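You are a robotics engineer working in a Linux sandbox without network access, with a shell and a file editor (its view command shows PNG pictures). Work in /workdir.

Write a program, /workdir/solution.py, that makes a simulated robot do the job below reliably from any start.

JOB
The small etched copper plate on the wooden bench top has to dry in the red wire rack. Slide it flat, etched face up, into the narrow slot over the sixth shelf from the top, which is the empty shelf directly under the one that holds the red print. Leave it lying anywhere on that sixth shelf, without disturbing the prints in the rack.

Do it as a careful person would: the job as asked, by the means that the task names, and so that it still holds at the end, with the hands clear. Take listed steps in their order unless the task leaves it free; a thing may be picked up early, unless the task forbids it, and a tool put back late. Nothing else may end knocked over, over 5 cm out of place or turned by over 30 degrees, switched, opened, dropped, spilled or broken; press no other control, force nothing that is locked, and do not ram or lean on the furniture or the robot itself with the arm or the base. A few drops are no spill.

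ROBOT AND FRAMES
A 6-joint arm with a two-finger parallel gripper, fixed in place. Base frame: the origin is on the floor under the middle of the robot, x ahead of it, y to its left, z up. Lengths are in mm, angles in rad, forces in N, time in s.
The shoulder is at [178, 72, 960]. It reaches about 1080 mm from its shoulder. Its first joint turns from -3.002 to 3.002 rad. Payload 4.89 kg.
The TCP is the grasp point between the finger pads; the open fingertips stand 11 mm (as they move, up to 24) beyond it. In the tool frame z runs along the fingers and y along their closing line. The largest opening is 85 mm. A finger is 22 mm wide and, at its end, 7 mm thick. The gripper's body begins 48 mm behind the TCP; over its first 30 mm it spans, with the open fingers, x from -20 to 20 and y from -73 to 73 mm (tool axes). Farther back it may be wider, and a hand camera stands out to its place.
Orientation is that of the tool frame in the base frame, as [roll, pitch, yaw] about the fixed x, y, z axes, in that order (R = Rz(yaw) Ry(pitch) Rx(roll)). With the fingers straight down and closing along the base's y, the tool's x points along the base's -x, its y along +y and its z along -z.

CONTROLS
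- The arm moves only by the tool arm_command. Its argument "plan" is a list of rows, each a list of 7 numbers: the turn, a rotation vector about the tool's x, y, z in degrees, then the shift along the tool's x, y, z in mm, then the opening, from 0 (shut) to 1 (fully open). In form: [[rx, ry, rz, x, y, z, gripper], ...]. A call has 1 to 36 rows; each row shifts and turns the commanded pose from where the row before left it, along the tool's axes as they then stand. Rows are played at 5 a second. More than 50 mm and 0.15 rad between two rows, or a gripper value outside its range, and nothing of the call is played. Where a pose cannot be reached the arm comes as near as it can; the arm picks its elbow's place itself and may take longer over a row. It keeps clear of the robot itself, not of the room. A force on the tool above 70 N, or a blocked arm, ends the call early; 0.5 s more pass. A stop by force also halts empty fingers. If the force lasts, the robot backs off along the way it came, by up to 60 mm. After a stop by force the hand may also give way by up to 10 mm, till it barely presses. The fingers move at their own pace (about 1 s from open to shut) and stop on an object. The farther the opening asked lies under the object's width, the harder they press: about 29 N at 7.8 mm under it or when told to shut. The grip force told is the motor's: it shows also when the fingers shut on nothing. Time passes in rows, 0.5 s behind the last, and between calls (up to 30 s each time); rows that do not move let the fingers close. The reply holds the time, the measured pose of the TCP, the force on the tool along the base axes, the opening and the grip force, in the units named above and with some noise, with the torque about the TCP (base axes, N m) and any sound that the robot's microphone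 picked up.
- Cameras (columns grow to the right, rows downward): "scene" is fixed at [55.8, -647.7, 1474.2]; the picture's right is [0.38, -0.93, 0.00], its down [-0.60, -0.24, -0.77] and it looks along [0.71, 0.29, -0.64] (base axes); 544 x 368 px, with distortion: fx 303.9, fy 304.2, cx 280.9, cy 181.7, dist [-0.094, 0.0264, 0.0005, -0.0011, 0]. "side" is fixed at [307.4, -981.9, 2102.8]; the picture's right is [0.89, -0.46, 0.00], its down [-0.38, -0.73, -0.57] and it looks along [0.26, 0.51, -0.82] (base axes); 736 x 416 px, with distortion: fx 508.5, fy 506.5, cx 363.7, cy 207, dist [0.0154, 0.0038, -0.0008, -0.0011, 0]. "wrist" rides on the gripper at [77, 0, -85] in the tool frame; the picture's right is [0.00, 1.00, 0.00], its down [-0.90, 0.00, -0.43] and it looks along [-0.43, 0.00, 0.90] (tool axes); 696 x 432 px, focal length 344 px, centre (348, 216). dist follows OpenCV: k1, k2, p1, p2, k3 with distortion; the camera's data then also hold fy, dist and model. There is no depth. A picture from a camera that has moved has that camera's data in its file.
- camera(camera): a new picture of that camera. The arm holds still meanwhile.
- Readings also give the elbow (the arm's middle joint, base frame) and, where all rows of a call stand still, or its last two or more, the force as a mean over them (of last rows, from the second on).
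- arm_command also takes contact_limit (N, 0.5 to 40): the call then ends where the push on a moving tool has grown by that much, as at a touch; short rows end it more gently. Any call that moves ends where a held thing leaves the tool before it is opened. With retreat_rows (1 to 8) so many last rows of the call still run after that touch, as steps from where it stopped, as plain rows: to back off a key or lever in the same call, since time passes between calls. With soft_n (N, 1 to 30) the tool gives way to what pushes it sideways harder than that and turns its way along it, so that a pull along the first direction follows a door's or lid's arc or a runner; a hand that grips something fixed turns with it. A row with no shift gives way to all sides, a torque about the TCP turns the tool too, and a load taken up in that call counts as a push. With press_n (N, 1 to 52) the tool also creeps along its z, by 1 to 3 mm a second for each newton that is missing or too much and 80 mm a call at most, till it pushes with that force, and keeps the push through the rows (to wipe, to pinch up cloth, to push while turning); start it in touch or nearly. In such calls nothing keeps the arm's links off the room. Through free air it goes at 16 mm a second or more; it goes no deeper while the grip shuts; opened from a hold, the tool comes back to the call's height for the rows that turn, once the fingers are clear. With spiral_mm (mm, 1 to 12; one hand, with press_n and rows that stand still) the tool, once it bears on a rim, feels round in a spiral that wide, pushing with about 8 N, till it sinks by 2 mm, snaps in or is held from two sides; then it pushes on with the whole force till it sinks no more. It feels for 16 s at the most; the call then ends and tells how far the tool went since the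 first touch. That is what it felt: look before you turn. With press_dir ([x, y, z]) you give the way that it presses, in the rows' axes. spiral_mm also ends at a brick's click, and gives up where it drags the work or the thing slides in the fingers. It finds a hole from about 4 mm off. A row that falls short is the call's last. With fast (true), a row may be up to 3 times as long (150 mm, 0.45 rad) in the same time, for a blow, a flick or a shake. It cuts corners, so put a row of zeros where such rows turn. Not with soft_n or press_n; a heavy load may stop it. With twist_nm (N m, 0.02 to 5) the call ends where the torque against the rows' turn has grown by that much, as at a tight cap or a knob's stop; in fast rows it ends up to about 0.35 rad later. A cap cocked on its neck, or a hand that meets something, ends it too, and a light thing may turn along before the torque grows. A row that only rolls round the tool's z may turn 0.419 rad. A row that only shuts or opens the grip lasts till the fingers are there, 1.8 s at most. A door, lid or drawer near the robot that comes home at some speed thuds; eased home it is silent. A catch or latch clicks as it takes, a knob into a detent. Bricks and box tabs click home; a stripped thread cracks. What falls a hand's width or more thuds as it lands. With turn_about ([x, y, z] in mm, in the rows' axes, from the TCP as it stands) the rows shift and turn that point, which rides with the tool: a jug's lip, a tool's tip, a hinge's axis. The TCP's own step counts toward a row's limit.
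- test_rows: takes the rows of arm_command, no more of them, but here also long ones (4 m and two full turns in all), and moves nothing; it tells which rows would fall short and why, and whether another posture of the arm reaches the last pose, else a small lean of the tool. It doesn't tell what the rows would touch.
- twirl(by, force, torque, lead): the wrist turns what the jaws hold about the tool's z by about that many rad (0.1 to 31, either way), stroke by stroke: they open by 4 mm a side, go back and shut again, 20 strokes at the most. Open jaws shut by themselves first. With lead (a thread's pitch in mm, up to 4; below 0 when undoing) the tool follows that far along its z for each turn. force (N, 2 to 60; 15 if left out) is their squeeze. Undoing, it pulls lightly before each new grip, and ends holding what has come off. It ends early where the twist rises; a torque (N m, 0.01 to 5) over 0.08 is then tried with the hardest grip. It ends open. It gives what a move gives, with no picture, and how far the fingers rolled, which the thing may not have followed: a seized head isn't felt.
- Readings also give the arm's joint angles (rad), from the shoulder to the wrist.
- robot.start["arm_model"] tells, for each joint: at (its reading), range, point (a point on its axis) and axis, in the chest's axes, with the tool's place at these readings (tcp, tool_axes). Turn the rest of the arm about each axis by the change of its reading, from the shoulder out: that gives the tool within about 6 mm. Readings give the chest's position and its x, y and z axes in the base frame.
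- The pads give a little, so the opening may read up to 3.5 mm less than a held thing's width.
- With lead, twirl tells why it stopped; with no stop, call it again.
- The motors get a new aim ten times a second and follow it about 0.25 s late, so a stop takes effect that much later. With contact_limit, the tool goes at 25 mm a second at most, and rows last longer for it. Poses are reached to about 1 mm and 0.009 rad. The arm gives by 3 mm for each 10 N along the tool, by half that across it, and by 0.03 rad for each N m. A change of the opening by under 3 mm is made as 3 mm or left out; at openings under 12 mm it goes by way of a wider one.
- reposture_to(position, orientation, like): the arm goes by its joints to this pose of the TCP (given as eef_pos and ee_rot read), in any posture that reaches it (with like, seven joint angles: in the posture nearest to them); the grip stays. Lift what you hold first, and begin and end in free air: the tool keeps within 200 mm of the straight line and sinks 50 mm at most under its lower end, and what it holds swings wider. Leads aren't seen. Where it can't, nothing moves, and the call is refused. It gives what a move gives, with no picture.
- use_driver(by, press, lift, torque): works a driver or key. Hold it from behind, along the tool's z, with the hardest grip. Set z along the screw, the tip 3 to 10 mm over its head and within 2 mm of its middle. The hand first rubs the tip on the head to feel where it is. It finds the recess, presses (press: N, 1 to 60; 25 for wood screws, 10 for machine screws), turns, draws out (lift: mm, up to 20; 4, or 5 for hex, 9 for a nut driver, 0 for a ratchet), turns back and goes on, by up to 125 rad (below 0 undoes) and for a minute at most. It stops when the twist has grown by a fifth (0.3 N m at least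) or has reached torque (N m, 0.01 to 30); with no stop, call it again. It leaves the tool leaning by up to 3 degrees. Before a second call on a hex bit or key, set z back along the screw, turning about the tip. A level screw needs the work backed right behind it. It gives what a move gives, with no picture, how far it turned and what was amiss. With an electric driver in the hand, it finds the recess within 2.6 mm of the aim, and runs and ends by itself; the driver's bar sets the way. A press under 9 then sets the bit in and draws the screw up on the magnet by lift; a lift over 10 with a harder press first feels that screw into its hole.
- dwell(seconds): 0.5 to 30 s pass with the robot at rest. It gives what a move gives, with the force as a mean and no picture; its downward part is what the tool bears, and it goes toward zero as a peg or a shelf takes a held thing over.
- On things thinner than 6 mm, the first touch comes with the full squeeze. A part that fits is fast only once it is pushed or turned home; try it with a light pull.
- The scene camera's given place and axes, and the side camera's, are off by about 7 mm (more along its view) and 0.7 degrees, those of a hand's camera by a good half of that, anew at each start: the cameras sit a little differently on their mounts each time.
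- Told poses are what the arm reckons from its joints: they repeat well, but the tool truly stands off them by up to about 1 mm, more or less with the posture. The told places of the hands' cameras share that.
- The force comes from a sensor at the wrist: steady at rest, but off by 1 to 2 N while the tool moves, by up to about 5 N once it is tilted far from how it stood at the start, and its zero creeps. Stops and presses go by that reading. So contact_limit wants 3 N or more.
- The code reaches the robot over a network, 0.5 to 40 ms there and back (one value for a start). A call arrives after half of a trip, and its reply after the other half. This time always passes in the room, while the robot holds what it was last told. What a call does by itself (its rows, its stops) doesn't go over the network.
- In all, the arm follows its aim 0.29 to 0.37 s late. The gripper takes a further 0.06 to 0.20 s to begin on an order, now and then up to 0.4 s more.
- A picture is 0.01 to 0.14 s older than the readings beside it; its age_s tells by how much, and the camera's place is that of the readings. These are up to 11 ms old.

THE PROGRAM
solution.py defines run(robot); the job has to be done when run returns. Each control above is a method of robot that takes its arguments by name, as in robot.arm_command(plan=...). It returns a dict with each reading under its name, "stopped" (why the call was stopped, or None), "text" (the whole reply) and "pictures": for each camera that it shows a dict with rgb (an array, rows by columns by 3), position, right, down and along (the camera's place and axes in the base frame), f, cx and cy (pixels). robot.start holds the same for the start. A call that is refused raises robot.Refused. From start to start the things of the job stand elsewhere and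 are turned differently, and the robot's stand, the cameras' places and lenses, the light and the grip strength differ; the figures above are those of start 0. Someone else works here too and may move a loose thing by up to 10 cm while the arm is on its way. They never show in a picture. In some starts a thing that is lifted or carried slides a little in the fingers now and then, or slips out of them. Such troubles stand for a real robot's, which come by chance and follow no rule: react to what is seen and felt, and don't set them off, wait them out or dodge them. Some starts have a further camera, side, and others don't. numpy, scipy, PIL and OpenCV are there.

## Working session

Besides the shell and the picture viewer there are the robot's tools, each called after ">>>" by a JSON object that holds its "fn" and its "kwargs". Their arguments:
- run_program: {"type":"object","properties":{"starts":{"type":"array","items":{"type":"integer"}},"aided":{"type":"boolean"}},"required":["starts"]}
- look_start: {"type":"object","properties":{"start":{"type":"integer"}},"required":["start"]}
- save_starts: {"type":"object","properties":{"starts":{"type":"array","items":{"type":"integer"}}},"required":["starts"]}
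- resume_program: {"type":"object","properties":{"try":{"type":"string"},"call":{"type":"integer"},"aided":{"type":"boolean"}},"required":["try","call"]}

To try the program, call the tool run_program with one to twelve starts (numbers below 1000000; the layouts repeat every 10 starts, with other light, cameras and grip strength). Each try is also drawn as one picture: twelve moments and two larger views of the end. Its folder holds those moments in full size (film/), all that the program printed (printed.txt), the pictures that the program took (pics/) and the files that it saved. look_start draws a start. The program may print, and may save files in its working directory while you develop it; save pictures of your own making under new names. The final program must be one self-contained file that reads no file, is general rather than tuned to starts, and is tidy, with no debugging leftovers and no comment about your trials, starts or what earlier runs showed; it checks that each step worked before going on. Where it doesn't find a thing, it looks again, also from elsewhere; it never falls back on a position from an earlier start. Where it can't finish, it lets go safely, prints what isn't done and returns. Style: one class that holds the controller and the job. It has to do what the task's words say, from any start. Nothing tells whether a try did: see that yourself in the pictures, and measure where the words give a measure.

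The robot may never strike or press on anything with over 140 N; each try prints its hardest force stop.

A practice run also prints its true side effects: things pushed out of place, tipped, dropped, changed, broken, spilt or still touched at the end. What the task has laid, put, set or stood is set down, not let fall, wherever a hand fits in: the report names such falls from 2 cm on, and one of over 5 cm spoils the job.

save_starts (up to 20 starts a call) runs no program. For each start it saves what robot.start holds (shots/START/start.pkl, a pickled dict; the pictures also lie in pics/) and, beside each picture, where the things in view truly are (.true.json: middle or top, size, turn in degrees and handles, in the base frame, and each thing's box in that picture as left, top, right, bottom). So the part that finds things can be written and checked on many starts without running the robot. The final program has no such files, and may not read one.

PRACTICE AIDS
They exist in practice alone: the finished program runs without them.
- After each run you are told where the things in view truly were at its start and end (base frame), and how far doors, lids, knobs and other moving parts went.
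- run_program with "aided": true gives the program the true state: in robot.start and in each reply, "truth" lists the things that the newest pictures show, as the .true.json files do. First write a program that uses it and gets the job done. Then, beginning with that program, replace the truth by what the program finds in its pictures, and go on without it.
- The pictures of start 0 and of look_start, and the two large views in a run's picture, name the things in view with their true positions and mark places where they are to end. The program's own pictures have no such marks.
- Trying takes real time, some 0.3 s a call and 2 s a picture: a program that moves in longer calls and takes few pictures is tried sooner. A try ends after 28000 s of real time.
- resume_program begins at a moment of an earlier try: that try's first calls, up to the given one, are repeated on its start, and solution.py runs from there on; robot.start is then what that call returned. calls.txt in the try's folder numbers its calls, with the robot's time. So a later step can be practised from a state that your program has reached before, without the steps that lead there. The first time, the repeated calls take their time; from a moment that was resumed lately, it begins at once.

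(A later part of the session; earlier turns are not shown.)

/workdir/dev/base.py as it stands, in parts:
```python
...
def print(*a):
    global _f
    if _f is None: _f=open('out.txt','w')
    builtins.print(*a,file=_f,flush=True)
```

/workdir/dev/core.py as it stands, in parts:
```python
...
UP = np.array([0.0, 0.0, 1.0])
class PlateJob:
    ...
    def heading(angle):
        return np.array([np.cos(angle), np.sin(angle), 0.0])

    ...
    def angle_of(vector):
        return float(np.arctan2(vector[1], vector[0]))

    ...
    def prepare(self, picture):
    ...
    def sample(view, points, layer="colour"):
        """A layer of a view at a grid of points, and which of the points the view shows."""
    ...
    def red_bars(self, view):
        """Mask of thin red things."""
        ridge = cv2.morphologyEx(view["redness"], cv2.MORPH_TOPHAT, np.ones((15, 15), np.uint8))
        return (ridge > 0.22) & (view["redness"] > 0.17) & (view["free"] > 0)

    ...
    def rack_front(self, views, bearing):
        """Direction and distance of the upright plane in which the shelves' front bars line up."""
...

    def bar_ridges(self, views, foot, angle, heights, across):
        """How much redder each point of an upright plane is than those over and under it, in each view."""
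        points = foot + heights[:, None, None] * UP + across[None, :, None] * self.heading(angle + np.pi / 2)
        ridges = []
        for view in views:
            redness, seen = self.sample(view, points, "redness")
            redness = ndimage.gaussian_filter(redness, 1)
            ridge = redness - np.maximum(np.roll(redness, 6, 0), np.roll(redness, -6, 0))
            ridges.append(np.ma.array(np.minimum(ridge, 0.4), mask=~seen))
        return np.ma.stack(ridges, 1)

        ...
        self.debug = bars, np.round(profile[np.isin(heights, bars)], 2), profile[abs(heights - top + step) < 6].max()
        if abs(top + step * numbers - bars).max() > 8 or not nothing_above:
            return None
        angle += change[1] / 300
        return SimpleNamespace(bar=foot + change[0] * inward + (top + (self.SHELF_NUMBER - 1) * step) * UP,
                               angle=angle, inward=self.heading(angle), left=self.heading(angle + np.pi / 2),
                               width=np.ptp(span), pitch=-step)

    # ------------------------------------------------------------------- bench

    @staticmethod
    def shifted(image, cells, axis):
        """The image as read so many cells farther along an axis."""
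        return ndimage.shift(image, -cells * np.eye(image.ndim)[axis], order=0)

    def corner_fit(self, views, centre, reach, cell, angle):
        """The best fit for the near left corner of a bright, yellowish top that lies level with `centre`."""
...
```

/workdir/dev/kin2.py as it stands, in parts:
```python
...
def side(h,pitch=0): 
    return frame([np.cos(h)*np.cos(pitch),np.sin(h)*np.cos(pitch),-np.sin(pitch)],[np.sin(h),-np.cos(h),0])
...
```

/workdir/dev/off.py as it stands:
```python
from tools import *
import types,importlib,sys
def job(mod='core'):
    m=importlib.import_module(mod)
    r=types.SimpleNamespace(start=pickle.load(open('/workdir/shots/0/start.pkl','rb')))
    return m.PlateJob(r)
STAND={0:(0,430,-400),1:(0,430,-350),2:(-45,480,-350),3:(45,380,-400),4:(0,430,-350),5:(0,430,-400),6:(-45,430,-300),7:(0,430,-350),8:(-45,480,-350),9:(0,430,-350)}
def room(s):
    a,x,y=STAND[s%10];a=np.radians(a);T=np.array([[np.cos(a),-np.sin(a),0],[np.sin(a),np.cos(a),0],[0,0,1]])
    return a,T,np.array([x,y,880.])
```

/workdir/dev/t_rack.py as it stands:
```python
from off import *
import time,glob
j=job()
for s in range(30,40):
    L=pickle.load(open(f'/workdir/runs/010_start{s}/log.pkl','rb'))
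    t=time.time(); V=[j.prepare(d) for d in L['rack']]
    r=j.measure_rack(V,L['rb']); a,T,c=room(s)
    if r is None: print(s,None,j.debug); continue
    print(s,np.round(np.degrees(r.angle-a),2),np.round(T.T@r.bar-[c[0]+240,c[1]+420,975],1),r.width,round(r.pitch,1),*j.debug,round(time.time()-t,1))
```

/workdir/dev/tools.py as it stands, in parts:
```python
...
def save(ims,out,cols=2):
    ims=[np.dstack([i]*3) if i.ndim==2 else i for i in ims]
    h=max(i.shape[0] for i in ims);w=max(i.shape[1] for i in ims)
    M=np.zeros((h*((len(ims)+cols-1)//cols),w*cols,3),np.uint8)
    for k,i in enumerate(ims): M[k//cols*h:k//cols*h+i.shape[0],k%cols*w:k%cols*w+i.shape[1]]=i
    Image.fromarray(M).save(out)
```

>>> {"fn": "run_program", "kwargs": {"starts": [40,41,42,43,44,45,46,47,48,49]}}

```text
start 40: the program ran to its end; ended at 30 s after 38 calls; force stops 0; side effects: none; picture: runs/011_start40/film.png
truly, at the start (base frame, mm): etched plate middle [517.0, -641.0, 881.0], turned 64.0 degrees; drying rack sixth leaf top top [870.0, 20.0, 979.0], turned -90.0 degrees; mounted print middle [830.0, 22.0, 1150.0], turned -87.0 degrees; mounted print middle [830.0, -56.0, 1065.0], turned -83.0 degrees; mounted print middle [830.0, -46.0, 1320.0], turned -88.0 degrees; drying rack fourth leaf middle [878.0, 20.0, 1145.0], turned to -0.0 degrees (shut 0.0, open 40.0); drying rack third leaf middle [878.0, 20.0, 1230.0], turned to -0.0 degrees (shut 0.0, open 40.0); drying rack fifth leaf middle [878.0, 20.0, 1060.0], turned to -0.0 degrees (shut 0.0, open 40.0); drying rack second leaf middle [878.0, 20.0, 1315.0], turned to -0.0 degrees (shut 0.0, open 40.0); mounted print middle [830.0, 71.0, 895.0], turned -96.0 degrees; drying rack sixth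 leaf middle [878.0, 20.0, 975.0], turned to -0.0 degrees (shut 0.0, open 40.0)
truly, at the end (base frame, mm): etched plate middle [517.0, -641.0, 881.0], turned 64.0 degrees; ink dauber middle [690.0, -618.0, 934.0], turned -90.0 degrees; black ink pot middle [690.0, -738.0, 900.0], turned -90.0 degrees; left hot plate heat dial middle [824.0, -555.0, 923.0], turned to 210.0 degrees (shut 210.0, open 0.0); right hot plate heat dial middle [824.0, -785.0, 923.0], turned to 210.0 degrees (shut 210.0, open 0.0); print bench proofs drawer middle [730.0, -752.0, 711.0], slid to 0.0 (shut 0.0, open 466.0); brayer middle [656.0, -1010.0, 893.0], turned -90.0 degrees
truly, parts that move: drying rack fourth leaf turns from 0 (shut) to 40 (open) degrees: -0 at the start, -0 to -0 on the way, -0 at the end; drying rack third leaf turns from 0 (shut) to 40 (open) degrees: -0 at the start, -0 to -0 on the way, -0 at the end; drying rack fifth leaf turns from 0 (shut) to 40 (open) degrees: -0 at the start, -0 to -0 on the way, -0 at the end; drying rack second leaf turns from 0 (shut) to 40 (open) degrees: -0 at the start, -0 to -0 on the way, -0 at the end; drying rack sixth leaf turns from 0 (shut) to 40 (open) degrees: -0 at the start, -0 to -0 on the way, -0 at the end; drying rack first leaf turns from 0 (shut) to 40 (open) degrees: -0 at the start, -0 to -0 on the way, -0 at the end; left hot plate heat dial turns from 210 (shut) to 0 (open) degrees: 210 at the start, 210 to 210 on the way, 210 at the end; right hot plate heat dial turns from 210 (shut) to 0 (open) degrees: 210 at the start, 210 to 210 on the way, 210 at the end

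start 41: the program ran to its end; ended at 30 s after 38 calls; force stops 0; side effects: none; picture: runs/011_start41/film.png
truly, at the start (base frame, mm): etched plate middle [609.0, -605.0, 881.0], turned 96.0 degrees; mounted print middle [830.0, 4.0, 1320.0], turned -88.0 degrees; mounted print middle [830.0, 72.0, 1150.0], turned -87.0 degrees; mounted print middle [830.0, -6.0, 1065.0], turned -83.0 degrees; drying rack third leaf middle [878.0, 70.0, 1230.0], turned to -0.0 degrees (shut 0.0, open 40.0); drying rack second leaf middle [878.0, 70.0, 1315.0], turned to -0.0 degrees (shut 0.0, open 40.0); drying rack fourth leaf middle [878.0, 70.0, 1145.0], turned to -0.0 degrees (shut 0.0, open 40.0)
truly, at the end (base frame, mm): etched plate middle [609.0, -605.0, 881.0], turned 96.0 degrees; ink dauber middle [722.0, -620.0, 934.0], turned -90.0 degrees; black ink pot middle [722.0, -740.0, 900.0], turned -90.0 degrees; left hot plate heat dial middle [824.0, -505.0, 923.0], turned to 210.0 degrees (shut 210.0, open 0.0); right hot plate heat dial middle [824.0, -735.0, 923.0], turned to 210.0 degrees (shut 210.0, open 0.0); print bench proofs drawer middle [730.0, -702.0, 711.0], slid to 0.0 (shut 0.0, open 466.0); hot plate middle [965.0, -620.0, 922.0], turned -90.0 degrees; brayer middle [656.0, -960.0, 893.0], turned -90.0 degrees; brayer roller middle [740.0, -960.0, 902.0], turned to -0.5 degrees (shut 0.0, open 360.0)
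truly, parts that move: drying rack third leaf turns from 0 (shut) to 40 (open) degrees: -0 at the start, -0 to -0 on the way, -0 at the end; drying rack second leaf turns from 0 (shut) to 40 (open) degrees: -0 at the start, -0 to -0 on the way, -0 at the end; drying rack fourth leaf turns from 0 (shut) to 40 (open) degrees: -0 at the start, -0 to -0 on the way, -0 at the end; drying rack fifth leaf turns from 0 (shut) to 40 (open) degrees: -0 at the start, -0 to -0 on the way, -0 at the end; drying rack sixth leaf turns from 0 (shut) to 40 (open) degrees: -0 at the start, -0 to -0 on the way, -0 at the end; drying rack first leaf turns from 0 (shut) to 40 (open) degrees: -0 at the start, -0 to -0 on the way, -0 at the end; left hot plate heat dial turns from 210 (shut) to 0 (open) degrees: 210 at the start, 210 to 210 on the way, 210 at the end; right hot plate heat dial turns from 210 (shut) to 0 (open) degrees: 210 at the start, 210 to 210 on the way, 210 at the end

start 42: the program ran to its end; ended at 33 s after 39 calls; force stops 0; side effects: none; picture: runs/011_start42/film.png
truly, at the start (base frame, mm): etched plate middle [172.0, -854.0, 881.0], turned -46.0 degrees
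truly, at the end (base frame, mm): etched plate middle [172.0, -854.0, 881.0], turned -46.0 degrees; left hot plate heat dial middle [260.0, -975.0, 923.0], turned to 210.0 degrees (shut 210.0, open 0.0); ink dauber middle [35.0, -1011.0, 934.0], turned -135.0 degrees; right hot plate heat dial middle [98.0, -1137.0, 923.0], turned to 210.0 degrees (shut 210.0, open 0.0); hot plate middle [279.0, -1156.0, 922.0], turned -135.0 degrees; black ink pot middle [-50.0, -1096.0, 900.0], turned -135.0 degrees; print bench proofs drawer middle [54.0, -1048.0, 711.0], slid to 0.0 (shut 0.0, open 466.0)
truly, parts that move: left hot plate heat dial turns from 210 (shut) to 0 (open) degrees: 210 at the start, 210 to 210 on the way, 210 at the end; right hot plate heat dial turns from 210 (shut) to 0 (open) degrees: 210 at the start, 210 to 210 on the way, 210 at the end; print bench proofs drawer slides from 0 (shut) to 466 (open) mm: 0 at the start, 0 to 0 on the way, 0 at the end

start 43: the program ran to its end; ended at 30 s after 38 calls; force stops 0; side effects: none; picture: runs/011_start43/film.png
truly, at the start (base frame, mm): etched plate middle [789.0, -148.0, 881.0], turned -173.0 degrees; mounted print middle [536.0, 567.0, 1150.0], turned -42.0 degrees; mounted print middle [592.0, 512.0, 1065.0], turned -38.0 degrees; mounted print middle [585.0, 519.0, 1320.0], turned -43.0 degrees; drying rack fourth leaf middle [571.0, 600.0, 1145.0], turned to -0.0 degrees (shut 0.0, open 40.0); drying rack third leaf middle [571.0, 600.0, 1230.0], turned to -0.0 degrees (shut 0.0, open 40.0); drying rack fifth leaf middle [571.0, 600.0, 1060.0], turned to -0.0 degrees (shut 0.0, open 40.0); drying rack second leaf middle [571.0, 600.0, 1315.0], turned to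 -0.0 degrees (shut 0.0, open 40.0); drying rack sixth leaf middle [571.0, 600.0, 975.0], turned to -0.0 degrees (shut 0.0, open 40.0); mounted print middle [501.0, 602.0, 895.0], turned -51.0 degrees; drying rack first leaf middle [571.0, 600.0, 1400.0], turned to -0.0 degrees (shut 0.0, open 40.0); drying rack seventh leaf middle [571.0, 600.0, 890.0], turned to -0.0 degrees (shut 0.0, open 40.0)
truly, at the end (base frame, mm): etched plate middle [789.0, -148.0, 881.0], turned -173.0 degrees; ink dauber middle [949.0, -44.0, 934.0], turned -45.0 degrees; black ink pot middle [1034.0, -129.0, 900.0], turned -45.0 degrees; left hot plate heat dial middle [939.0, 154.0, 923.0], turned to 210.0 degrees (shut 210.0, open 0.0); right hot plate heat dial middle [1102.0, -8.0, 923.0], turned to 210.0 degrees (shut 210.0, open 0.0); brayer middle [1143.0, -287.0, 893.0], turned -45.0 degrees; print bench proofs drawer middle [1012.0, -52.0, 711.0], slid to 0.0 (shut 0.0, open 466.0); brayer roller middle [1202.0, -226.0, 902.0], turned to -0.5 degrees (shut 0.0, open 360.0)
truly, parts that move: drying rack fourth leaf turns from 0 (shut) to 40 (open) degrees: -0 at the start, -0 to -0 on the way, -0 at the end; drying rack third leaf turns from 0 (shut) to 40 (open) degrees: -0 at the start, -0 to -0 on the way, -0 at the end; drying rack fifth leaf turns from 0 (shut) to 40 (open) degrees: -0 at the start, -0 to -0 on the way, -0 at the end; drying rack second leaf turns from 0 (shut) to 40 (open) degrees: -0 at the start, -0 to -0 on the way, -0 at the end; drying rack sixth leaf turns from 0 (shut) to 40 (open) degrees: -0 at the start, -0 to -0 on the way, -0 at the end; drying rack first leaf turns from 0 (shut) to 40 (open) degrees: -0 at the start, -0 to -0 on the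 way, -0 at the end; drying rack seventh leaf turns from 0 (shut) to 40 (open) degrees: -0 at the start, -0 to -0 on the way, -0 at the end; left hot plate heat dial turns from 210 (shut) to 0 (open) degrees: 210 at the start, 210 to 210 on the way, 210 at the end

start 44: the program crashed; ended at 15 s after 20 calls; force stops 0; side effects: none; picture: runs/011_start44/film.png
truly, at the start (base frame, mm): etched plate middle [524.0, -688.0, 881.0], turned -173.0 degrees; drying rack sixth leaf top top [870.0, 70.0, 979.0], turned -90.0 degrees
truly, at the end (base frame, mm): etched plate middle [524.0, -688.0, 881.0], turned -173.0 degrees; drying rack sixth leaf top top [870.0, 70.0, 979.0], turned -90.0 degrees; mounted print middle [830.0, 72.0, 1150.0], turned -87.0 degrees; mounted print middle [830.0, -6.0, 1065.0], turned -83.0 degrees; mounted print middle [830.0, 4.0, 1320.0], turned -88.0 degrees; drying rack fourth leaf middle [878.0, 70.0, 1145.0], turned to -0.0 degrees (shut 0.0, open 40.0); drying rack fifth leaf middle [878.0, 70.0, 1060.0], turned to -0.0 degrees (shut 0.0, open 40.0); drying rack third leaf middle [878.0, 70.0, 1230.0], turned to -0.0 degrees (shut 0.0, open 40.0); drying rack sixth leaf middle [878.0, 70.0, 975.0], turned to -0.0 degrees (shut 0.0, open 40.0); mounted print middle [830.0, 121.0, 895.0], turned -96.0 degrees
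truly, parts that move: drying rack fourth leaf turns from 0 (shut) to 40 (open) degrees: -0 at the start, -0 to -0 on the way, -0 at the end; drying rack third leaf turns from 0 (shut) to 40 (open) degrees: -0 at the start, -0 to -0 on the way, -0 at the end; drying rack fifth leaf turns from 0 (shut) to 40 (open) degrees: -0 at the start, -0 to -0 on the way, -0 at the end; drying rack sixth leaf turns from 0 (shut) to 40 (open) degrees: -0 at the start, -0 to -0 on the way, -0 at the end; drying rack second leaf turns from 0 (shut) to 40 (open) degrees: -0 at the start, -0 to -0 on the way, -0 at the end; drying rack first leaf turns from 0 (shut) to 40 (open) degrees: -0 at the start, -0 to -0 on the way, -0 at the end
Traceback (most recent call last):
  File "solution.py", line 353, in run
    r=j.rack=j.measure_rack(V,rb); P(r,j.debug)
                                       ^^^^^^^
AttributeError: 'PlateJob' object has no attribute 'debug'

start 45: the program ran to its end; ended at 28 s after 38 calls; force stops 0; side effects: none; picture: runs/011_start45/film.png
truly, at the start (base frame, mm): etched plate middle [566.0, -555.0, 881.0], turned -118.0 degrees; mounted print middle [830.0, -47.0, 1320.0], turned -88.0 degrees; mounted print middle [830.0, 22.0, 1150.0], turned -87.0 degrees; mounted print middle [830.0, -57.0, 1065.0], turned -83.0 degrees; drying rack third leaf middle [878.0, 20.0, 1230.0], turned to -0.0 degrees (shut 0.0, open 40.0); drying rack second leaf middle [878.0, 20.0, 1315.0], turned to -0.0 degrees (shut 0.0, open 40.0); drying rack fourth leaf middle [878.0, 20.0, 1145.0], turned to -0.0 degrees (shut 0.0, open 40.0); drying rack first leaf middle [878.0, 20.0, 1400.0], turned to -0.0 degrees (shut 0.0, open 40.0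)
truly, at the end (base frame, mm): etched plate middle [566.0, -555.0, 881.0], turned -118.0 degrees; ink dauber middle [600.0, -670.0, 934.0], turned -90.0 degrees; black ink pot middle [600.0, -790.0, 900.0], turned -90.0 degrees; left hot plate heat dial middle [823.0, -555.0, 923.0], turned to 210.0 degrees (shut 210.0, open 0.0); right hot plate heat dial middle [823.0, -785.0, 923.0], turned to 210.0 degrees (shut 210.0, open 0.0); print bench proofs drawer middle [729.0, -753.0, 711.0], slid to 0.0 (shut 0.0, open 466.0); hot plate middle [965.0, -670.0, 922.0], turned -90.0 degrees
truly, parts that move: drying rack third leaf turns from 0 (shut) to 40 (open) degrees: -0 at the start, -0 to -0 on the way, -0 at the end; drying rack second leaf turns from 0 (shut) to 40 (open) degrees: -0 at the start, -0 to -0 on the way, -0 at the end; drying rack fourth leaf turns from 0 (shut) to 40 (open) degrees: -0 at the start, -0 to -0 on the way, -0 at the end; drying rack first leaf turns from 0 (shut) to 40 (open) degrees: -0 at the start, -0 to -0 on the way, -0 at the end; drying rack fifth leaf turns from 0 (shut) to 40 (open) degrees: -0 at the start, -0 to -0 on the way, -0 at the end; drying rack sixth leaf turns from 0 (shut) to 40 (open) degrees: -0 at the start, -0 to -0 on the way, -0 at the end; left hot plate heat dial turns from 210 (shut) to 0 (open) degrees: 210 at the start, 210 to 210 on the way, 210 at the end; right hot plate heat dial turns from 210 (shut) to 0 (open) degrees: 210 at the start, 210 to 210 on the way, 210 at the end

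start 46: the program ran to its end; ended at 30 s after 39 calls; force stops 0; side effects: none; picture: runs/011_start46/film.png
truly, at the start (base frame, mm): etched plate middle [49.0, -747.0, 881.0], turned -103.0 degrees; mounted print middle [625.0, -549.0, 1320.0], turned -133.0 degrees; mounted print middle [618.0, -556.0, 1065.0], turned -128.0 degrees; mounted print middle [673.0, -501.0, 1150.0], turned -132.0 degrees; drying rack third leaf middle [706.0, -536.0, 1230.0], turned to -0.0 degrees (shut 0.0, open 40.0)
truly, at the end (base frame, mm): etched plate middle [49.0, -747.0, 881.0], turned -103.0 degrees; ink dauber middle [25.0, -950.0, 934.0], turned -135.0 degrees; left hot plate heat dial middle [261.0, -904.0, 923.0], turned to 210.0 degrees (shut 210.0, open 0.0); black ink pot middle [-59.0, -1035.0, 900.0], turned -135.0 degrees; right hot plate heat dial middle [98.0, -1067.0, 923.0], turned to 210.0 degrees (shut 210.0, open 0.0); print bench proofs drawer middle [54.0, -977.0, 711.0], slid to 0.0 (shut 0.0, open 466.0); hot plate middle [279.0, -1085.0, 922.0], turned -135.0 degrees; brayer middle [-181.0, -1107.0, 893.0], turned -135.0 degrees
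truly, parts that move: drying rack third leaf turns from 0 (shut) to 40 (open) degrees: -0 at the start, -0 to -0 on the way, -0 at the end; drying rack fourth leaf turns from 0 (shut) to 40 (open) degrees: -0 at the start, -0 to -0 on the way, -0 at the end; drying rack fifth leaf turns from 0 (shut) to 40 (open) degrees: -0 at the start, -0 to -0 on the way, -0 at the end; drying rack second leaf turns from 0 (shut) to 40 (open) degrees: -0 at the start, -0 to -0 on the way, -0 at the end; drying rack first leaf turns from 0 (shut) to 40 (open) degrees: -0 at the start, -0 to -0 on the way, -0 at the end; left hot plate heat dial turns from 210 (shut) to 0 (open) degrees: 210 at the start, 210 to 210 on the way, 210 at the end; right hot plate heat dial turns from 210 (shut) to 0 (open) degrees: 210 at the start, 210 to 210 on the way, 210 at the end; print bench proofs drawer slides from 0 (shut) to 466 (open) mm: 0 at the start, 0 to 0 on the way, 0 at the end

start 47: the program ran to its end; ended at 30 s after 39 calls; force stops 0; side effects: none; picture: runs/011_start47/film.png
truly, at the start (base frame, mm): etched plate middle [708.0, -597.0, 881.0], turned 179.0 degrees; drying rack sixth leaf top top [870.0, 70.0, 979.0], turned -90.0 degrees
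truly, at the end (base frame, mm): etched plate middle [708.0, -597.0, 881.0], turned 179.0 degrees; drying rack sixth leaf top top [870.0, 70.0, 979.0], turned -90.0 degrees; left hot plate heat dial middle [824.0, -505.0, 923.0], turned to 210.0 degrees (shut 210.0, open 0.0); ink dauber middle [571.0, -620.0, 934.0], turned -90.0 degrees; right hot plate heat dial middle [824.0, -735.0, 923.0], turned to 210.0 degrees (shut 210.0, open 0.0); black ink pot middle [571.0, -740.0, 900.0], turned -90.0 degrees; hot plate middle [965.0, -620.0, 922.0], turned -90.0 degrees; print bench proofs drawer middle [730.0, -702.0, 711.0], slid to 0.0 (shut 0.0, open 466.0); brayer roller middle [740.0, -960.0, 902.0], turned to -0.5 degrees (shut 0.0, open 360.0); brayer middle [656.0, -960.0, 893.0], turned -90.0 degrees
truly, parts that move: drying rack fourth leaf turns from 0 (shut) to 40 (open) degrees: -0 at the start, -0 to -0 on the way, -0 at the end; drying rack third leaf turns from 0 (shut) to 40 (open) degrees: -0 at the start, -0 to -0 on the way, -0 at the end; drying rack fifth leaf turns from 0 (shut) to 40 (open) degrees: -0 at the start, -0 to -0 on the way, -0 at the end; drying rack sixth leaf turns from 0 (shut) to 40 (open) degrees: -0 at the start, -0 to -0 on the way, -0 at the end; drying rack second leaf turns from 0 (shut) to 40 (open) degrees: -0 at the start, -0 to -0 on the way, -0 at the end; drying rack first leaf turns from 0 (shut) to 40 (open) degrees: -0 at the start, -0 to -0 on the way, -0 at the end; left hot plate heat dial turns from 210 (shut) to 0 (open) degrees: 210 at the start, 210 to 210 on the way, 210 at the end; right hot plate heat dial turns from 210 (shut) to 0 (open) degrees: 210 at the start, 210 to 210 on the way, 210 at the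 end

start 48: the program ran to its end; ended at 32 s after 39 calls; force stops 0; side effects: none; picture: runs/011_start48/film.png
truly, at the start (base frame, mm): etched plate middle [10.0, -847.0, 881.0], turned -133.0 degrees; mounted print middle [673.0, -571.0, 1150.0], turned -132.0 degrees; mounted print middle [625.0, -620.0, 1320.0], turned -133.0 degrees; mounted print middle [618.0, -627.0, 1065.0], turned -128.0 degrees
truly, at the end (base frame, mm): etched plate middle [10.0, -847.0, 881.0], turned -133.0 degrees; ink dauber middle [43.0, -1003.0, 934.0], turned -135.0 degrees; black ink pot middle [-42.0, -1088.0, 900.0], turned -135.0 degrees; left hot plate heat dial middle [261.0, -975.0, 923.0], turned to 210.0 degrees (shut 210.0, open 0.0); right hot plate heat dial middle [98.0, -1137.0, 923.0], turned to 210.0 degrees (shut 210.0, open 0.0); hot plate middle [279.0, -1156.0, 922.0], turned -135.0 degrees
truly, parts that move: left hot plate heat dial turns from 210 (shut) to 0 (open) degrees: 210 at the start, 210 to 210 on the way, 210 at the end; right hot plate heat dial turns from 210 (shut) to 0 (open) degrees: 210 at the start, 210 to 210 on the way, 210 at the end; print bench proofs drawer slides from 0 (shut) to 466 (open) mm: 0 at the start, 0 to 0 on the way, 0 at the end; brayer roller turns from 0 (shut) to 360 (open) degrees: -0.5 at the start, -0.5 to -0.5 on the way, -0.5 at the end

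start 49: the program ran to its end; ended at 28 s after 38 calls; force stops 0; side effects: none; picture: runs/011_start49/film.png
truly, at the start (base frame, mm): etched plate middle [622.0, -414.0, 881.0], turned -168.0 degrees; drying rack sixth leaf top top [870.0, 70.0, 979.0], turned -90.0 degrees
truly, at the end (base frame, mm): etched plate middle [622.0, -414.0, 881.0], turned -168.0 degrees; drying rack sixth leaf top top [870.0, 70.0, 979.0], turned -90.0 degrees; ink dauber middle [690.0, -582.0, 934.0], turned -90.0 degrees; left hot plate heat dial middle [824.0, -505.0, 923.0], turned to 210.0 degrees (shut 210.0, open 0.0); black ink pot middle [690.0, -702.0, 900.0], turned -90.0 degrees; right hot plate heat dial middle [824.0, -735.0, 923.0], turned to 210.0 degrees (shut 210.0, open 0.0); hot plate middle [965.0, -620.0, 922.0], turned -90.0 degrees; print bench proofs drawer middle [730.0, -702.0, 711.0], slid to 0.0 (shut 0.0, open 466.0)
truly, parts that move: drying rack fourth leaf turns from 0 (shut) to 40 (open) degrees: -0 at the start, -0 to -0 on the way, -0 at the end; drying rack third leaf turns from 0 (shut) to 40 (open) degrees: -0 at the start, -0 to -0 on the way, -0 at the end; drying rack fifth leaf turns from 0 (shut) to 40 (open) degrees: -0 at the start, -0 to -0 on the way, -0 at the end; drying rack sixth leaf turns from 0 (shut) to 40 (open) degrees: -0 at the start, -0 to -0 on the way, -0 at the end; drying rack second leaf turns from 0 (shut) to 40 (open) degrees: -0 at the start, -0 to -0 on the way, -0 at the end; drying rack first leaf turns from 0 (shut) to 40 (open) degrees: -0 at the start, -0 to -0 on the way, -0 at the end; left hot plate heat dial turns from 210 (shut) to 0 (open) degrees: 210 at the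 start, 210 to 210 on the way, 210 at the end; right hot plate heat dial turns from 210 (shut) to 0 (open) degrees: 210 at the start, 210 to 210 on the way, 210 at the end
```

```bash
cd /workdir; cut -c1-220 runs/011_start44/out.txt; for s in 40 42 43 47; do echo $s; grep -v '^survey' runs/011_start$s/out.txt | cut -c1-200; done; python3 - <<'E'
import pickle,sys
sys.path.insert(0,'dev')
from off import *
j=job()
ims=[]
for s in (44,):
  for mode in (0,1):
    L=pickle.load(open(f'runs/011_start{s}/log.pkl','rb'))
    print(L['rb'])
    for d in L['rack']:
        v=j.prepare(d); im=d['rgb'].copy(); m=j.red_bars(v)
        if mode: im[m]=(0,255,0)
        ims.append(cv2.resize(im[::-1,::-1],None,fx=.75,fy=.75,interpolation=cv2.INTER_AREA))
print(j.rack_front([j.prepare(d) for d in L['rack']],L['rb']))
save(ims,'pics/a2.png',3)
E
```

```text
survey 6.9 [332.5, 279.8, 1170.0] [-3.14, 0.447, -2.34] [0.311, -0.572, 0.0, 2.061, 1.89, 1.368, -0.447] None
survey 6.9 [332.5, 279.8, 1170.0] [-3.14, 0.447, -2.34] [0.311, -0.572, 0.0, 2.061, 1.89, 1.368, -0.447] None
survey 6.9 [332.5, 279.8, 1170.0] [-3.14, 0.447, -2.34] [0.311, -0.572, 0.0, 2.061, 1.89, 1.368, -0.447] None
rack 10.4 [458.3, 25.4, 1129.4] [3.14, 1.131, -3.079] [-0.775, -0.846, 0.0, 2.651, 2.761, 0.833, -0.442] None
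rack 11.8 [459.9, 26.9, 1235.0] [3.138, 1.128, -3.079] [-0.759, -0.873, 0.0, 2.384, 2.473, 0.846, -0.433] None
rack 13.2 [459.0, 25.6, 1330.1] [-3.138, 1.328, -3.072] [-0.892, -0.888, 0.0, 2.285, 2.56, 0.653, -0.33] None
40
rack 10.8 [460.3, 7.3, 1130.1] [-3.138, 1.126, -3.126] [-0.803, -0.834, 0.0, 2.646, 2.777, 0.853, -0.429] None
rack 12.2 [460.3, 7.5, 1234.4] [3.136, 1.126, -3.122] [-0.815, -0.874, 0.0, 2.382, 2.457, 0.834, -0.445] None
rack 13.8 [459.3, 8.0, 1330.0] [-3.138, 1.33, -3.119] [-0.935, -0.89, 0.0, 2.286, 2.566, 0.656, -0.325] None
namespace(bar=array([671.51934114,  23.50324796, 969.71428571]), angle=np.float64(-0.017013298933697445), inward=array([ 0.99985528, -0.01701248,  0.        ]), left=array([0.01701248, 0.99985528, 0. 
rough 19.9 [361.9, -331.9, 1129.5] [3.138, 0.295, 2.306] [-1.196, -0.319, 0.0, 1.965, 1.923, 1.466, -0.346] None
namespace(score=np.float64(0.6171510253681554), place=array([ 418.37567712, -394.25060943,  870.        ]), angle=np.float64(-0.017013298933697445))
bench 21.5 [464.6, -461.8, 1189.7] [-3.136, 0.056, 2.335] [-1.075, 0.23, 0.0, 1.208, 1.492, 1.56, -0.269] None
bench 23.1 [472.1, -612.9, 1159.6] [3.138, 0.049, 2.344] [-1.168, 0.576, 0.0, 0.789, 1.408, 1.55, -0.37] None
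bench 25.1 [614.6, -484.8, 1157.7] [-3.138, 0.049, 2.335] [-0.902, 0.565, 0.0, 0.812, 1.426, 1.569, -0.094] None
bench 26.7 [552.9, -564.4, 1108.8] [3.14, 0.047, 2.344] [-1.037, 0.586, 0.0, 0.902, 1.534, 1.559, -0.239] None
namespace(score=np.float64(0.5804444735976453), place=array([ 428.34175382, -396.18058706,  874.        ]), angle=np.float64(0.002986701066302555))
namespace(score=np.float64(0.9901625366870226), place=array([ 514.43315068, -636.72366868,  877.        ]), angle=np.float64(1.14))
hover 30.1 [514.5, -636.3, 1022.2] [3.14, 0.007, 2.192] [-1.124, 0.71, 0.0, 0.908, 1.623, 1.567, -0.175] None
42
rack 12.8 [361.4, -264.0, 1126.1] [3.127, 1.126, 2.412] [-1.55, -0.833, 0.0, 2.653, 2.773, 0.836, -0.438] None
rack 14.2 [361.3, -264.0, 1234.7] [-3.138, 1.127, 2.419] [-1.539, -0.871, 0.0, 2.384, 2.478, 0.855, -0.428] None
rack 15.6 [359.9, -264.5, 1330.3] [-3.129, 1.328, 2.431] [-1.672, -0.887, 0.0, 2.283, 2.564, 0.66, -0.328] None
namespace(bar=array([ 563.40373878, -467.2089641 ,  976.        ]), angle=np.float64(-0.805560390980035), inward=array([ 0.69270718, -0.72121894,  0.        ]), left=array([0.72121894, 0.69270718, 0. 
rough 22.1 [57.9, -519.0, 1129.3] [3.138, 0.3, 1.565] [-1.881, -0.138, 0.0, 1.833, 1.981, 1.478, -0.293] None
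namespace(score=np.float64(0.4728439446421895), place=array([  84.31606505, -586.26777681,  870.        ]), angle=np.float64(-0.805560390980035))
bench 23.8 [69.8, -666.7, 1188.2] [-3.139, 0.051, 1.555] [-1.761, 0.374, 0.0, 1.019, 1.442, 1.564, -0.175] None
bench 25.3 [-33.8, -778.0, 1159.2] [-3.141, 0.049, 1.546] [-1.866, 0.747, 0.0, 0.501, 1.295, 1.559, -0.272] None
bench 27.2 [158.1, -789.6, 1159.5] [-3.138, 0.051, 1.546] [-1.616, 0.81, 0.0, 0.387, 1.246, 1.573, -0.021] None
bench 28.7 [58.8, -801.5, 1108.3] [3.133, 0.051, 1.555] [-1.745, 0.763, 0.0, 0.609, 1.419, 1.555, -0.159] None
namespace(score=np.float64(0.43455687532047443), place=array([  91.34384466, -590.56791418,  870.        ]), angle=np.float64(-0.795560390980035))
namespace(score=np.float64(0.7080860954481595), place=array([ 172.43620937, -861.73254768,  873.        ]), angle=np.float64(2.34))
hover 32.5 [172.5, -861.3, 1016.9] [3.141, -0.005, 1.704] [-1.595, 1.154, 0.0, 0.086, 1.236, 1.571, -0.159] None
43
rack 12.3 [333.3, 290.4, 1127.2] [-3.133, 1.124, -2.318] [-0.019, -0.846, 0.0, 2.653, 2.758, 0.84, -0.449] None
rack 13.5 [334.8, 291.3, 1235.5] [-3.135, 1.129, -2.316] [-0.021, -0.876, 0.0, 2.382, 2.463, 0.834, -0.447] None
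rack 14.8 [333.9, 289.7, 1330.2] [3.128, 1.33, -2.349] [-0.136, -0.892, 0.0, 2.286, 2.569, 0.667, -0.314] None
namespace(bar=array([429.42739315, 457.42396843, 975.80952381]), angle=np.float64(0.7834285867676833), inward=array([0.70849811, 0.70571271, 0.        ]), left=array([-0.70571271,  0.70849811,  0.    
rough 20.6 [510.1, -16.3, 1130.6] [3.14, 0.3, 3.104] [-0.398, -0.318, 0.0, 1.965, 1.93, 1.464, -0.346] None
namespace(score=np.float64(0.6517978753391065), place=array([557.19861025, -10.93328419, 870.        ]), angle=np.float64(0.7834285867676833))
bench 22.0 [637.5, -24.1, 1188.7] [3.142, 0.056, 3.14] [-0.283, 0.14, 0.0, 1.319, 1.511, 1.555, -0.281] None
bench 23.4 [751.5, -125.3, 1158.4] [3.136, 0.047, 3.14] [-0.379, 0.466, 0.0, 0.96, 1.47, 1.548, -0.377] None
bench 25.3 [759.3, 67.2, 1158.3] [-3.138, 0.044, 3.14] [-0.096, 0.466, 0.0, 0.96, 1.47, 1.571, -0.094] None
bench 26.7 [772.5, -33.1, 1109.7] [-3.14, 0.052, 3.14] [-0.239, 0.478, 0.0, 1.07, 1.599, 1.56, -0.237] None
namespace(score=np.float64(0.4776706314849428), place=array([557.19861025, -10.93328419, 874.        ]), angle=np.float64(0.7834285867676833))
namespace(score=np.float64(0.885879308240749), place=array([ 793.25354081, -145.55547825,  877.        ]), angle=np.float64(0.12))
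hover 30.2 [793.1, -146.2, 1022.1] [-3.14, 0.003, 2.944] [-0.377, 0.614, 0.0, 1.07, 1.688, 1.573, -0.18] None
47
rack 10.4 [459.8, 23.6, 1129.0] [3.141, 1.122, -3.084] [-0.766, -0.834, 0.0, 2.646, 2.766, 0.848, -0.438] None
rack 11.7 [459.3, 22.5, 1235.2] [3.129, 1.129, -3.094] [-0.78, -0.878, 0.0, 2.382, 2.457, 0.831, -0.442] None
rack 13.1 [458.7, 23.1, 1330.1] [-3.117, 1.332, -3.065] [-0.892, -0.89, 0.0, 2.288, 2.574, 0.665, -0.323] None
namespace(bar=array([673.63650123,  72.53485552, 978.        ]), angle=np.float64(-0.008434539230438059), inward=array([ 0.99996443, -0.00843444,  0.        ]), left=array([0.00843444, 0.99996443, 0. 
rough 19.2 [375.9, -320.8, 1129.1] [3.138, 0.295, 2.347] [-1.155, -0.314, 0.0, 1.963, 1.925, 1.464, -0.346] None
namespace(score=np.float64(0.6458018243219273), place=array([ 423.98470496, -359.37483483,  870.        ]), angle=np.float64(-0.008434539230438059))
bench 20.8 [471.0, -426.3, 1189.3] [-3.14, 0.054, 2.346] [-1.037, 0.176, 0.0, 1.274, 1.503, 1.56, -0.241] None
bench 22.4 [479.3, -578.1, 1158.5] [3.14, 0.047, 2.345] [-1.138, 0.499, 0.0, 0.911, 1.454, 1.553, -0.342] None
bench 24.3 [620.1, -446.9, 1159.4] [-3.136, 0.049, 2.353] [-0.862, 0.504, 0.0, 0.901, 1.454, 1.573, -0.073] None
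bench 25.9 [560.2, -528.3, 1108.4] [3.134, 0.054, 2.347] [-1.004, 0.518, 0.0, 1.012, 1.581, 1.552, -0.209] None
namespace(score=np.float64(0.585455953975471), place=array([ 431.96532012, -353.35230086,  878.        ]), angle=np.float64(0.0015654607695619414))
namespace(score=np.float64(0.8255994667706987), place=array([ 711.46006131, -600.48905467,  881.        ]), angle=np.float64(3.12))
hover 29.6 [711.2, -599.7, 1025.4] [3.14, 0.194, 2.393] [-0.906, 0.922, 0.0, 0.579, 1.691, 1.539, -0.154] None
0.06557318603834861
0.06557318603834861
(np.float64(-0.03842681396165093), np.float64(657.3345224432699))
```

View /workdir/pics/a2.png

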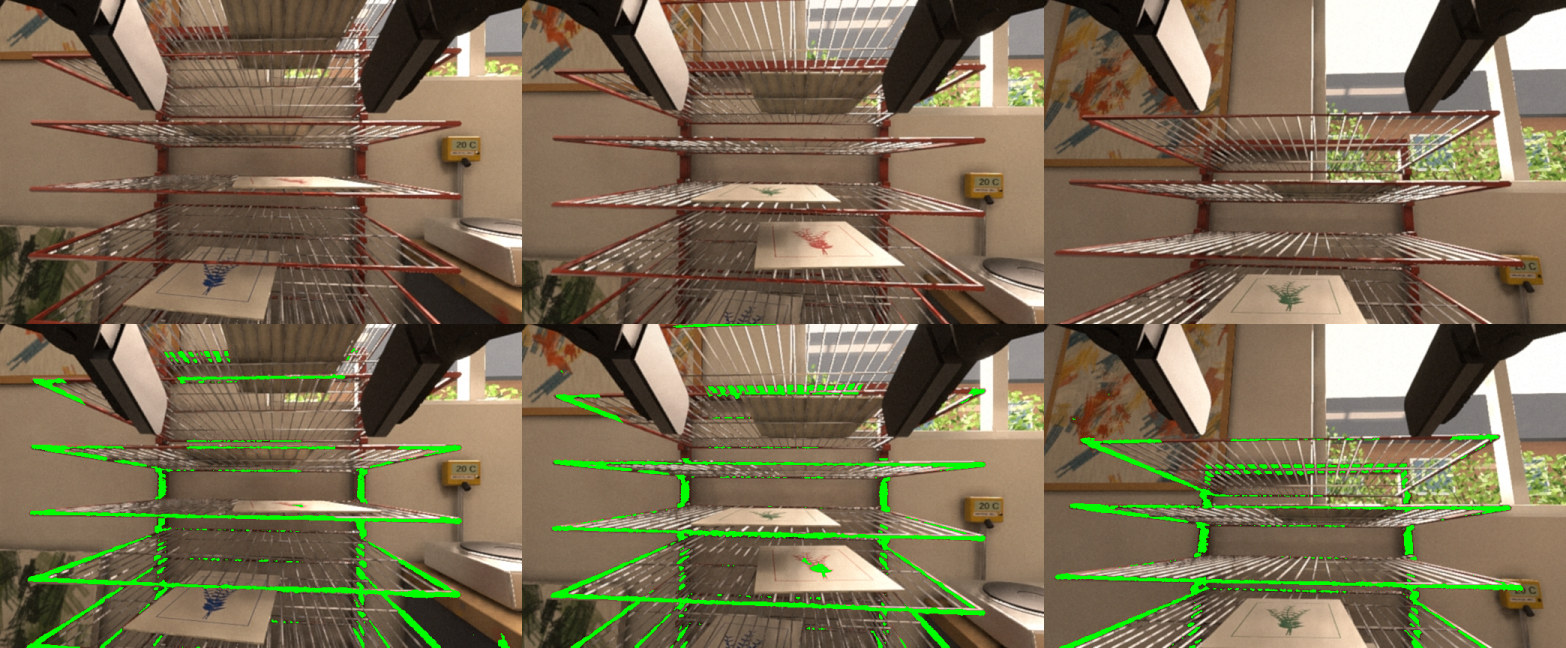

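```bash
cd /workdir; python3 - <<'E'
s=open('dev/core.py').read()
i=s.index('    def bar_ridges'); k=s.index('    # ------------------------------------------------------------------- bench')
s=s[:i]+'''    def bar_ridges(self, views, foot, heights, across, change):
        """How much redder each point of an upright plane is than those over and under it, by view.

        The plane stands on `foot`, square to it as seen from the first camera; `change` moves it back,
        turns it and slants its rows, each by so many mm at the rack's side.
        """
        inward = self.heading(self.angle_of(foot - views[0]["position"]))
        sideways = np.cross(UP, inward) - (change[1] * inward + change[2] * UP) / 250
        points = foot + change[0] * inward + heights[:, None, None] * UP + across[None, :, None] * sideways
        ridges = []
        for view in views:
            redness, seen = self.sample(view, points, "redness")
            redness = ndimage.gaussian_filter(redness, 1)
            ridge = redness - np.maximum(np.roll(redness, 6, 0), np.roll(redness, -6, 0))
            ridges.append(np.ma.array(np.minimum(ridge, 0.4), mask=~seen))
        return np.ma.stack(ridges, 1)

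    def measure_rack(self, views, bearing):
        """The middle of the wanted shelf's front bar, the way into the rack, its width and the shelves' pitch."""
        angle, distance = self.rack_front(views, bearing)
        inward, left = self.heading(angle), self.heading(angle + np.pi / 2)
        foot = distance * inward + left * (left @ views[0]["position"])
        heights, across = np.arange(1700, 700, -2.0), np.arange(-450, 450, 6.0)

        def blur(change):
            return -np.linalg.norm(self.bar_ridges(views, foot, heights, across, change).filled(0).clip(0).sum((1, 2)))

        change = optimize.minimize(blur, np.zeros(3), method="Nelder-Mead", options=dict(
            initial_simplex=np.vstack([np.diag([10, 10, 3]), np.zeros(3)]) - 1, xatol=0.3, fatol=1)).x
        ridges = self.bar_ridges(views, foot, heights, across, change)
        counts = (ridges > 0.1).filled(False).sum((1, 2))
        rows = signal.find_peaks(counts, height=0.5 * counts.max(), distance=15)[0]
        span = ndimage.median_filter((ridges[rows] > 0.06).mean((0, 1)).filled(0), 7) > 0.3
        profile = np.array([np.percentile(row.compressed(), 33) if row.count() > 15 else np.nan
                            for row in ridges[..., span]])
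        bars = heights[signal.find_peaks(np.nan_to_num(profile), height=0.045, distance=15)[0]]
        self.debug = bars, np.round(profile[np.isin(heights, bars)], 2), np.round(change, 1)
        if len(bars) < self.SHELF_NUMBER - 1:
            return None
        numbers = np.round((bars[0] - bars) / np.median(-np.diff(bars)))
        step, top = np.polyfit(numbers, bars, 1)
        nothing_above = profile[abs(heights - top + step) < 6].max(initial=0) < 0.02
        if abs(top + step * numbers - bars).max() > 8 or not nothing_above:
            return None
        angle += change[1] / 250
        ends, left = across[span][[0, -1]], self.heading(angle + np.pi / 2)
        bar = foot + change[0] * inward + ends.mean() * left + (top + (self.SHELF_NUMBER - 1) * step) * UP
        return SimpleNamespace(bar=bar, angle=angle, inward=self.heading(angle), left=left,
                               width=np.ptp(ends), pitch=-step)

'''+s[k:]
open('dev/core.py','w').write(s)
E
sed -i 's/^for s in range(30,40):/for s in range(30,50):/; s#runs/010_start{s}#runs/0{10+s//40}_start{s}#' dev/t_rack.py; cd dev; python3 t_rack.py
```

```text
30 None (array([1228., 1142., 1056.,  970.]), array([0.18, 0.15, 0.22, 0.31]), array([ 8.5,  2.8, -0.5]))
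31 None (array([1224., 1140., 1052.,  966.]), array([0.21, 0.21, 0.25, 0.32]), array([ 5.2, -0.8, -0.1]))
32 None (array([1230., 1146., 1060.,  974.,  888.]), array([0.15, 0.16, 0.2 , 0.23, 0.31]), array([ 3.5,  0.1, -0. ]))
33 -0.43 [ 1.6 -6.3 -1.2] 528.0 85.9 [1404. 1318. 1230. 1146. 1060.  974.] [0.15 0.07 0.2  0.21 0.28 0.35] [ 6.3  3.3 -1.4] 0.8
34 None (array([1230., 1146., 1058.,  972.]), array([0.18, 0.24, 0.26, 0.36]), array([ 3.9, -1.1,  0.5]))
35 None (array([1230., 1146., 1058.,  974.]), array([0.18, 0.2 , 0.26, 0.31]), array([ 3.9, -2. ,  0.6]))
36 None (array([1230., 1146., 1058.,  972.]), array([0.21, 0.25, 0.28, 0.37]), array([ 7.4, -1. ,  0.5]))
37 None (array([1226., 1142., 1056.,  970.]), array([0.2 , 0.27, 0.32, 0.35]), array([ 4.3,  0.4, -0.4]))
38 -0.43 [  11.3   -0.4 -181.6] 552.0 86.6 [1226. 1140. 1054.  966.  880.] [0.16 0.14 0.2  0.18 0.3 ] [ 7.9 -0.9  0.4] 0.7
39 None (array([1224., 1140., 1054.,  968.]), array([0.2 , 0.21, 0.29, 0.33]), array([ 5.3,  5.4, -2.3]))
40 -0.56 [ 4.3  3.4 -6.3] 540.0 85.2 [1394. 1310. 1224. 1140. 1054.  968.] [0.12 0.14 0.21 0.22 0.28 0.34] [ 2.6  2.7 -1.4] 0.7
41 -0.44 [-1.9  3.  -2.3] 540.0 85.2 [1398. 1314. 1228. 1144. 1058.  972.] [0.1  0.12 0.22 0.19 0.26 0.3 ] [ 1.7 -1.7  0.4] 0.7
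42 -0.48 [10.6 -2.   0.7] 546.0 86.0 [1406. 1320. 1234. 1146. 1062.  976.  890.] [0.13 0.13 0.21 0.2  0.29 0.3  0.37] [ 4.1  3.2 -1.4] 0.8
43 -0.76 [10.3  2.8 -1.4] 534.0 86.3 [1406. 1318. 1232. 1146. 1060.  974.] [0.16 0.14 0.22 0.25 0.26 0.33] [ 2.3 -3.6  1. ] 0.7
44 None (array([1312., 1228., 1144., 1058.,  972.]), array([0.07, 0.18, 0.18, 0.24, 0.24]), array([ 4.1,  8.7, -3.1]))
45 0.0 [-6.2  3.6 -2.4] 534.0 84.6 [1396. 1310. 1226. 1142. 1058.  972.] [0.09 0.1  0.24 0.21 0.26 0.31] [ 0.8  0.5 -1. ] 0.7
46 -0.59 [ 1.8  0.8 -2.6] 546.0 85.9 [1402. 1316. 1230. 1144. 1060.  972.  886.] [0.13 0.08 0.19 0.17 0.3  0.27 0.36] [ 5.  -0.6  0.2] 0.7
47 -0.64 [5.8 2.5 1. ] 546.0 86.0 [1406. 1320. 1234. 1148. 1062.  976.  890.] [0.13 0.09 0.23 0.21 0.28 0.31 0.27] [ 3.3 -1.  -0.1] 0.7
48 -0.63 [9.5 1.3 2.9] 546.0 86.2 [1410. 1322. 1236. 1150. 1064.  978.  892.] [0.13 0.1  0.19 0.2  0.27 0.31 0.36] [ 3.1  1.1 -0.8] 0.7
49 -0.73 [0.2 3.4 4.3] 540.0 85.8 [1408. 1322. 1236. 1152. 1066.  980.  892.] [0.12 0.09 0.21 0.23 0.31 0.29 0.16] [ 1.  -5.   1.1] 0.8
```

```bash
cd /workdir; python3 - <<'E'
s=open('dev/core.py').read()
i=s.index('        def blur(change)'); k=s.index('        angle += change[1] / 250')
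s=s[:i]+'''        def blur(change):
            ridges = self.bar_ridges(views, foot, heights, across, change)
            return -np.linalg.norm(ridges.filled(0).sum((1, 2)).clip(0))

        change = optimize.minimize(blur, np.zeros(3), method="Nelder-Mead", options=dict(
            initial_simplex=np.vstack([np.diag([10, 10, 3]), np.zeros(3)]) - 1, xatol=0.3, fatol=1)).x
        ridges = self.bar_ridges(views, foot, heights, across, change)
        counts = (ridges > 0.1).filled(False).sum((1, 2))
        rows = signal.find_peaks(counts, height=0.5 * counts.max(), distance=25)[0]
        span = ndimage.median_filter((ridges[rows] > 0.08).mean((0, 1)).filled(0), 7) > 0.4
        if len(rows) < 3 or span.sum() < 30:
            return None
        gaps = -np.diff(heights[rows])
        step, top = np.polyfit(np.round((heights[rows[0]] - heights[rows]) / gaps.min()), heights[rows], 1)
        strength = np.ma.masked_where(ridges[..., span].count(2) < 0.3 * span.sum(), np.ma.median(ridges[..., span], 2))

        def bar_at(height):
            return np.ma.filled(strength[abs(heights - height) < 6].max(), np.nan)

        self.debug = np.round([bar_at(top + k * step) for k in range(-3, 5)], 2), np.round(change, 1)
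        while bar_at(top - step) > 0.05:
            top -= step
        if not (bar_at(top - step) < 0.035 and all(bar_at(top + k * step) > 0.05 for k in range(self.SHELF_NUMBER))):
            return None
'''+s[k:]
s=s.replace("np.arange(1700, 700, -2.0)","np.arange(1800, 600, -2.0)")
open('dev/core.py','w').write(s)
E
sed -i 's/^for s in range(30,50):/for s in range(40,50):/' dev/t_rack.py; cd dev; python3 t_rack.py
```

```text
40 -0.58 [ 4.   3.4 -5.7] 540.0 85.0 [-0.    0.17  0.27  0.3   0.34  0.36  0.38   nan] [ 2.3  2.6 -1.4] 1.0
41 -0.29 [-3.1 -0.  -1.7] 534.0 85.0 [ 0.    0.17  0.32  0.27  0.27  0.33  0.34 -0.11] [ 0.7 -1.1  0.3] 0.8
42 -0.46 [10.5 -2.   0.6] 546.0 86.0 [-0.   -0.    0.22  0.24  0.29  0.32  0.35  0.35] [ 4.1  3.3 -1.4] 0.8
43 -0.27 [ 7.1 -0.2 -1. ] 528.0 86.0 [ nan 0.   0.18 0.34 0.31 0.33 0.36 0.38] [-0.4 -1.4  0.6] 0.8
44 -0.13 [-8.8  2.5 -1.7] 528.0 85.0 [-0.    0.14  0.29  0.25  0.28  0.3   0.3  -0.12] [ 3.   9.  -3.1] 0.9
45 0.03 [-6.5  3.6 -3.7] 534.0 85.0 [-0.    0.15  0.34  0.29  0.33  0.33  0.35   nan] [ 0.5  0.6 -0.8] 0.8
46 -0.99 [-1.8  0.9 -0.3] 534.0 85.0 [-0.    0.21  0.23  0.28  0.31  0.4   0.37  0.4 ] [ 1.1 -2.3  0.5] 0.9
47 -0.57 [ 4.5 -0.5  1. ] 540.0 86.0 [-0.    0.18  0.38  0.29  0.31  0.38  0.37  0.3 ] [ 2.1 -0.7 -0.2] 0.8
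48 -0.6 [ 9.1 -1.7  4.2] 540.0 85.6 [-0.   -0.01  0.18  0.21  0.26  0.29  0.3   0.34] [ 2.7  1.2 -0.9] 0.8
49 -0.54 [-1.1  0.4  5.7] 534.0 85.0 [-0.    0.17  0.3   0.25  0.3   0.39  0.37  0.24] [-0.1 -4.2  0.9] 0.9
```

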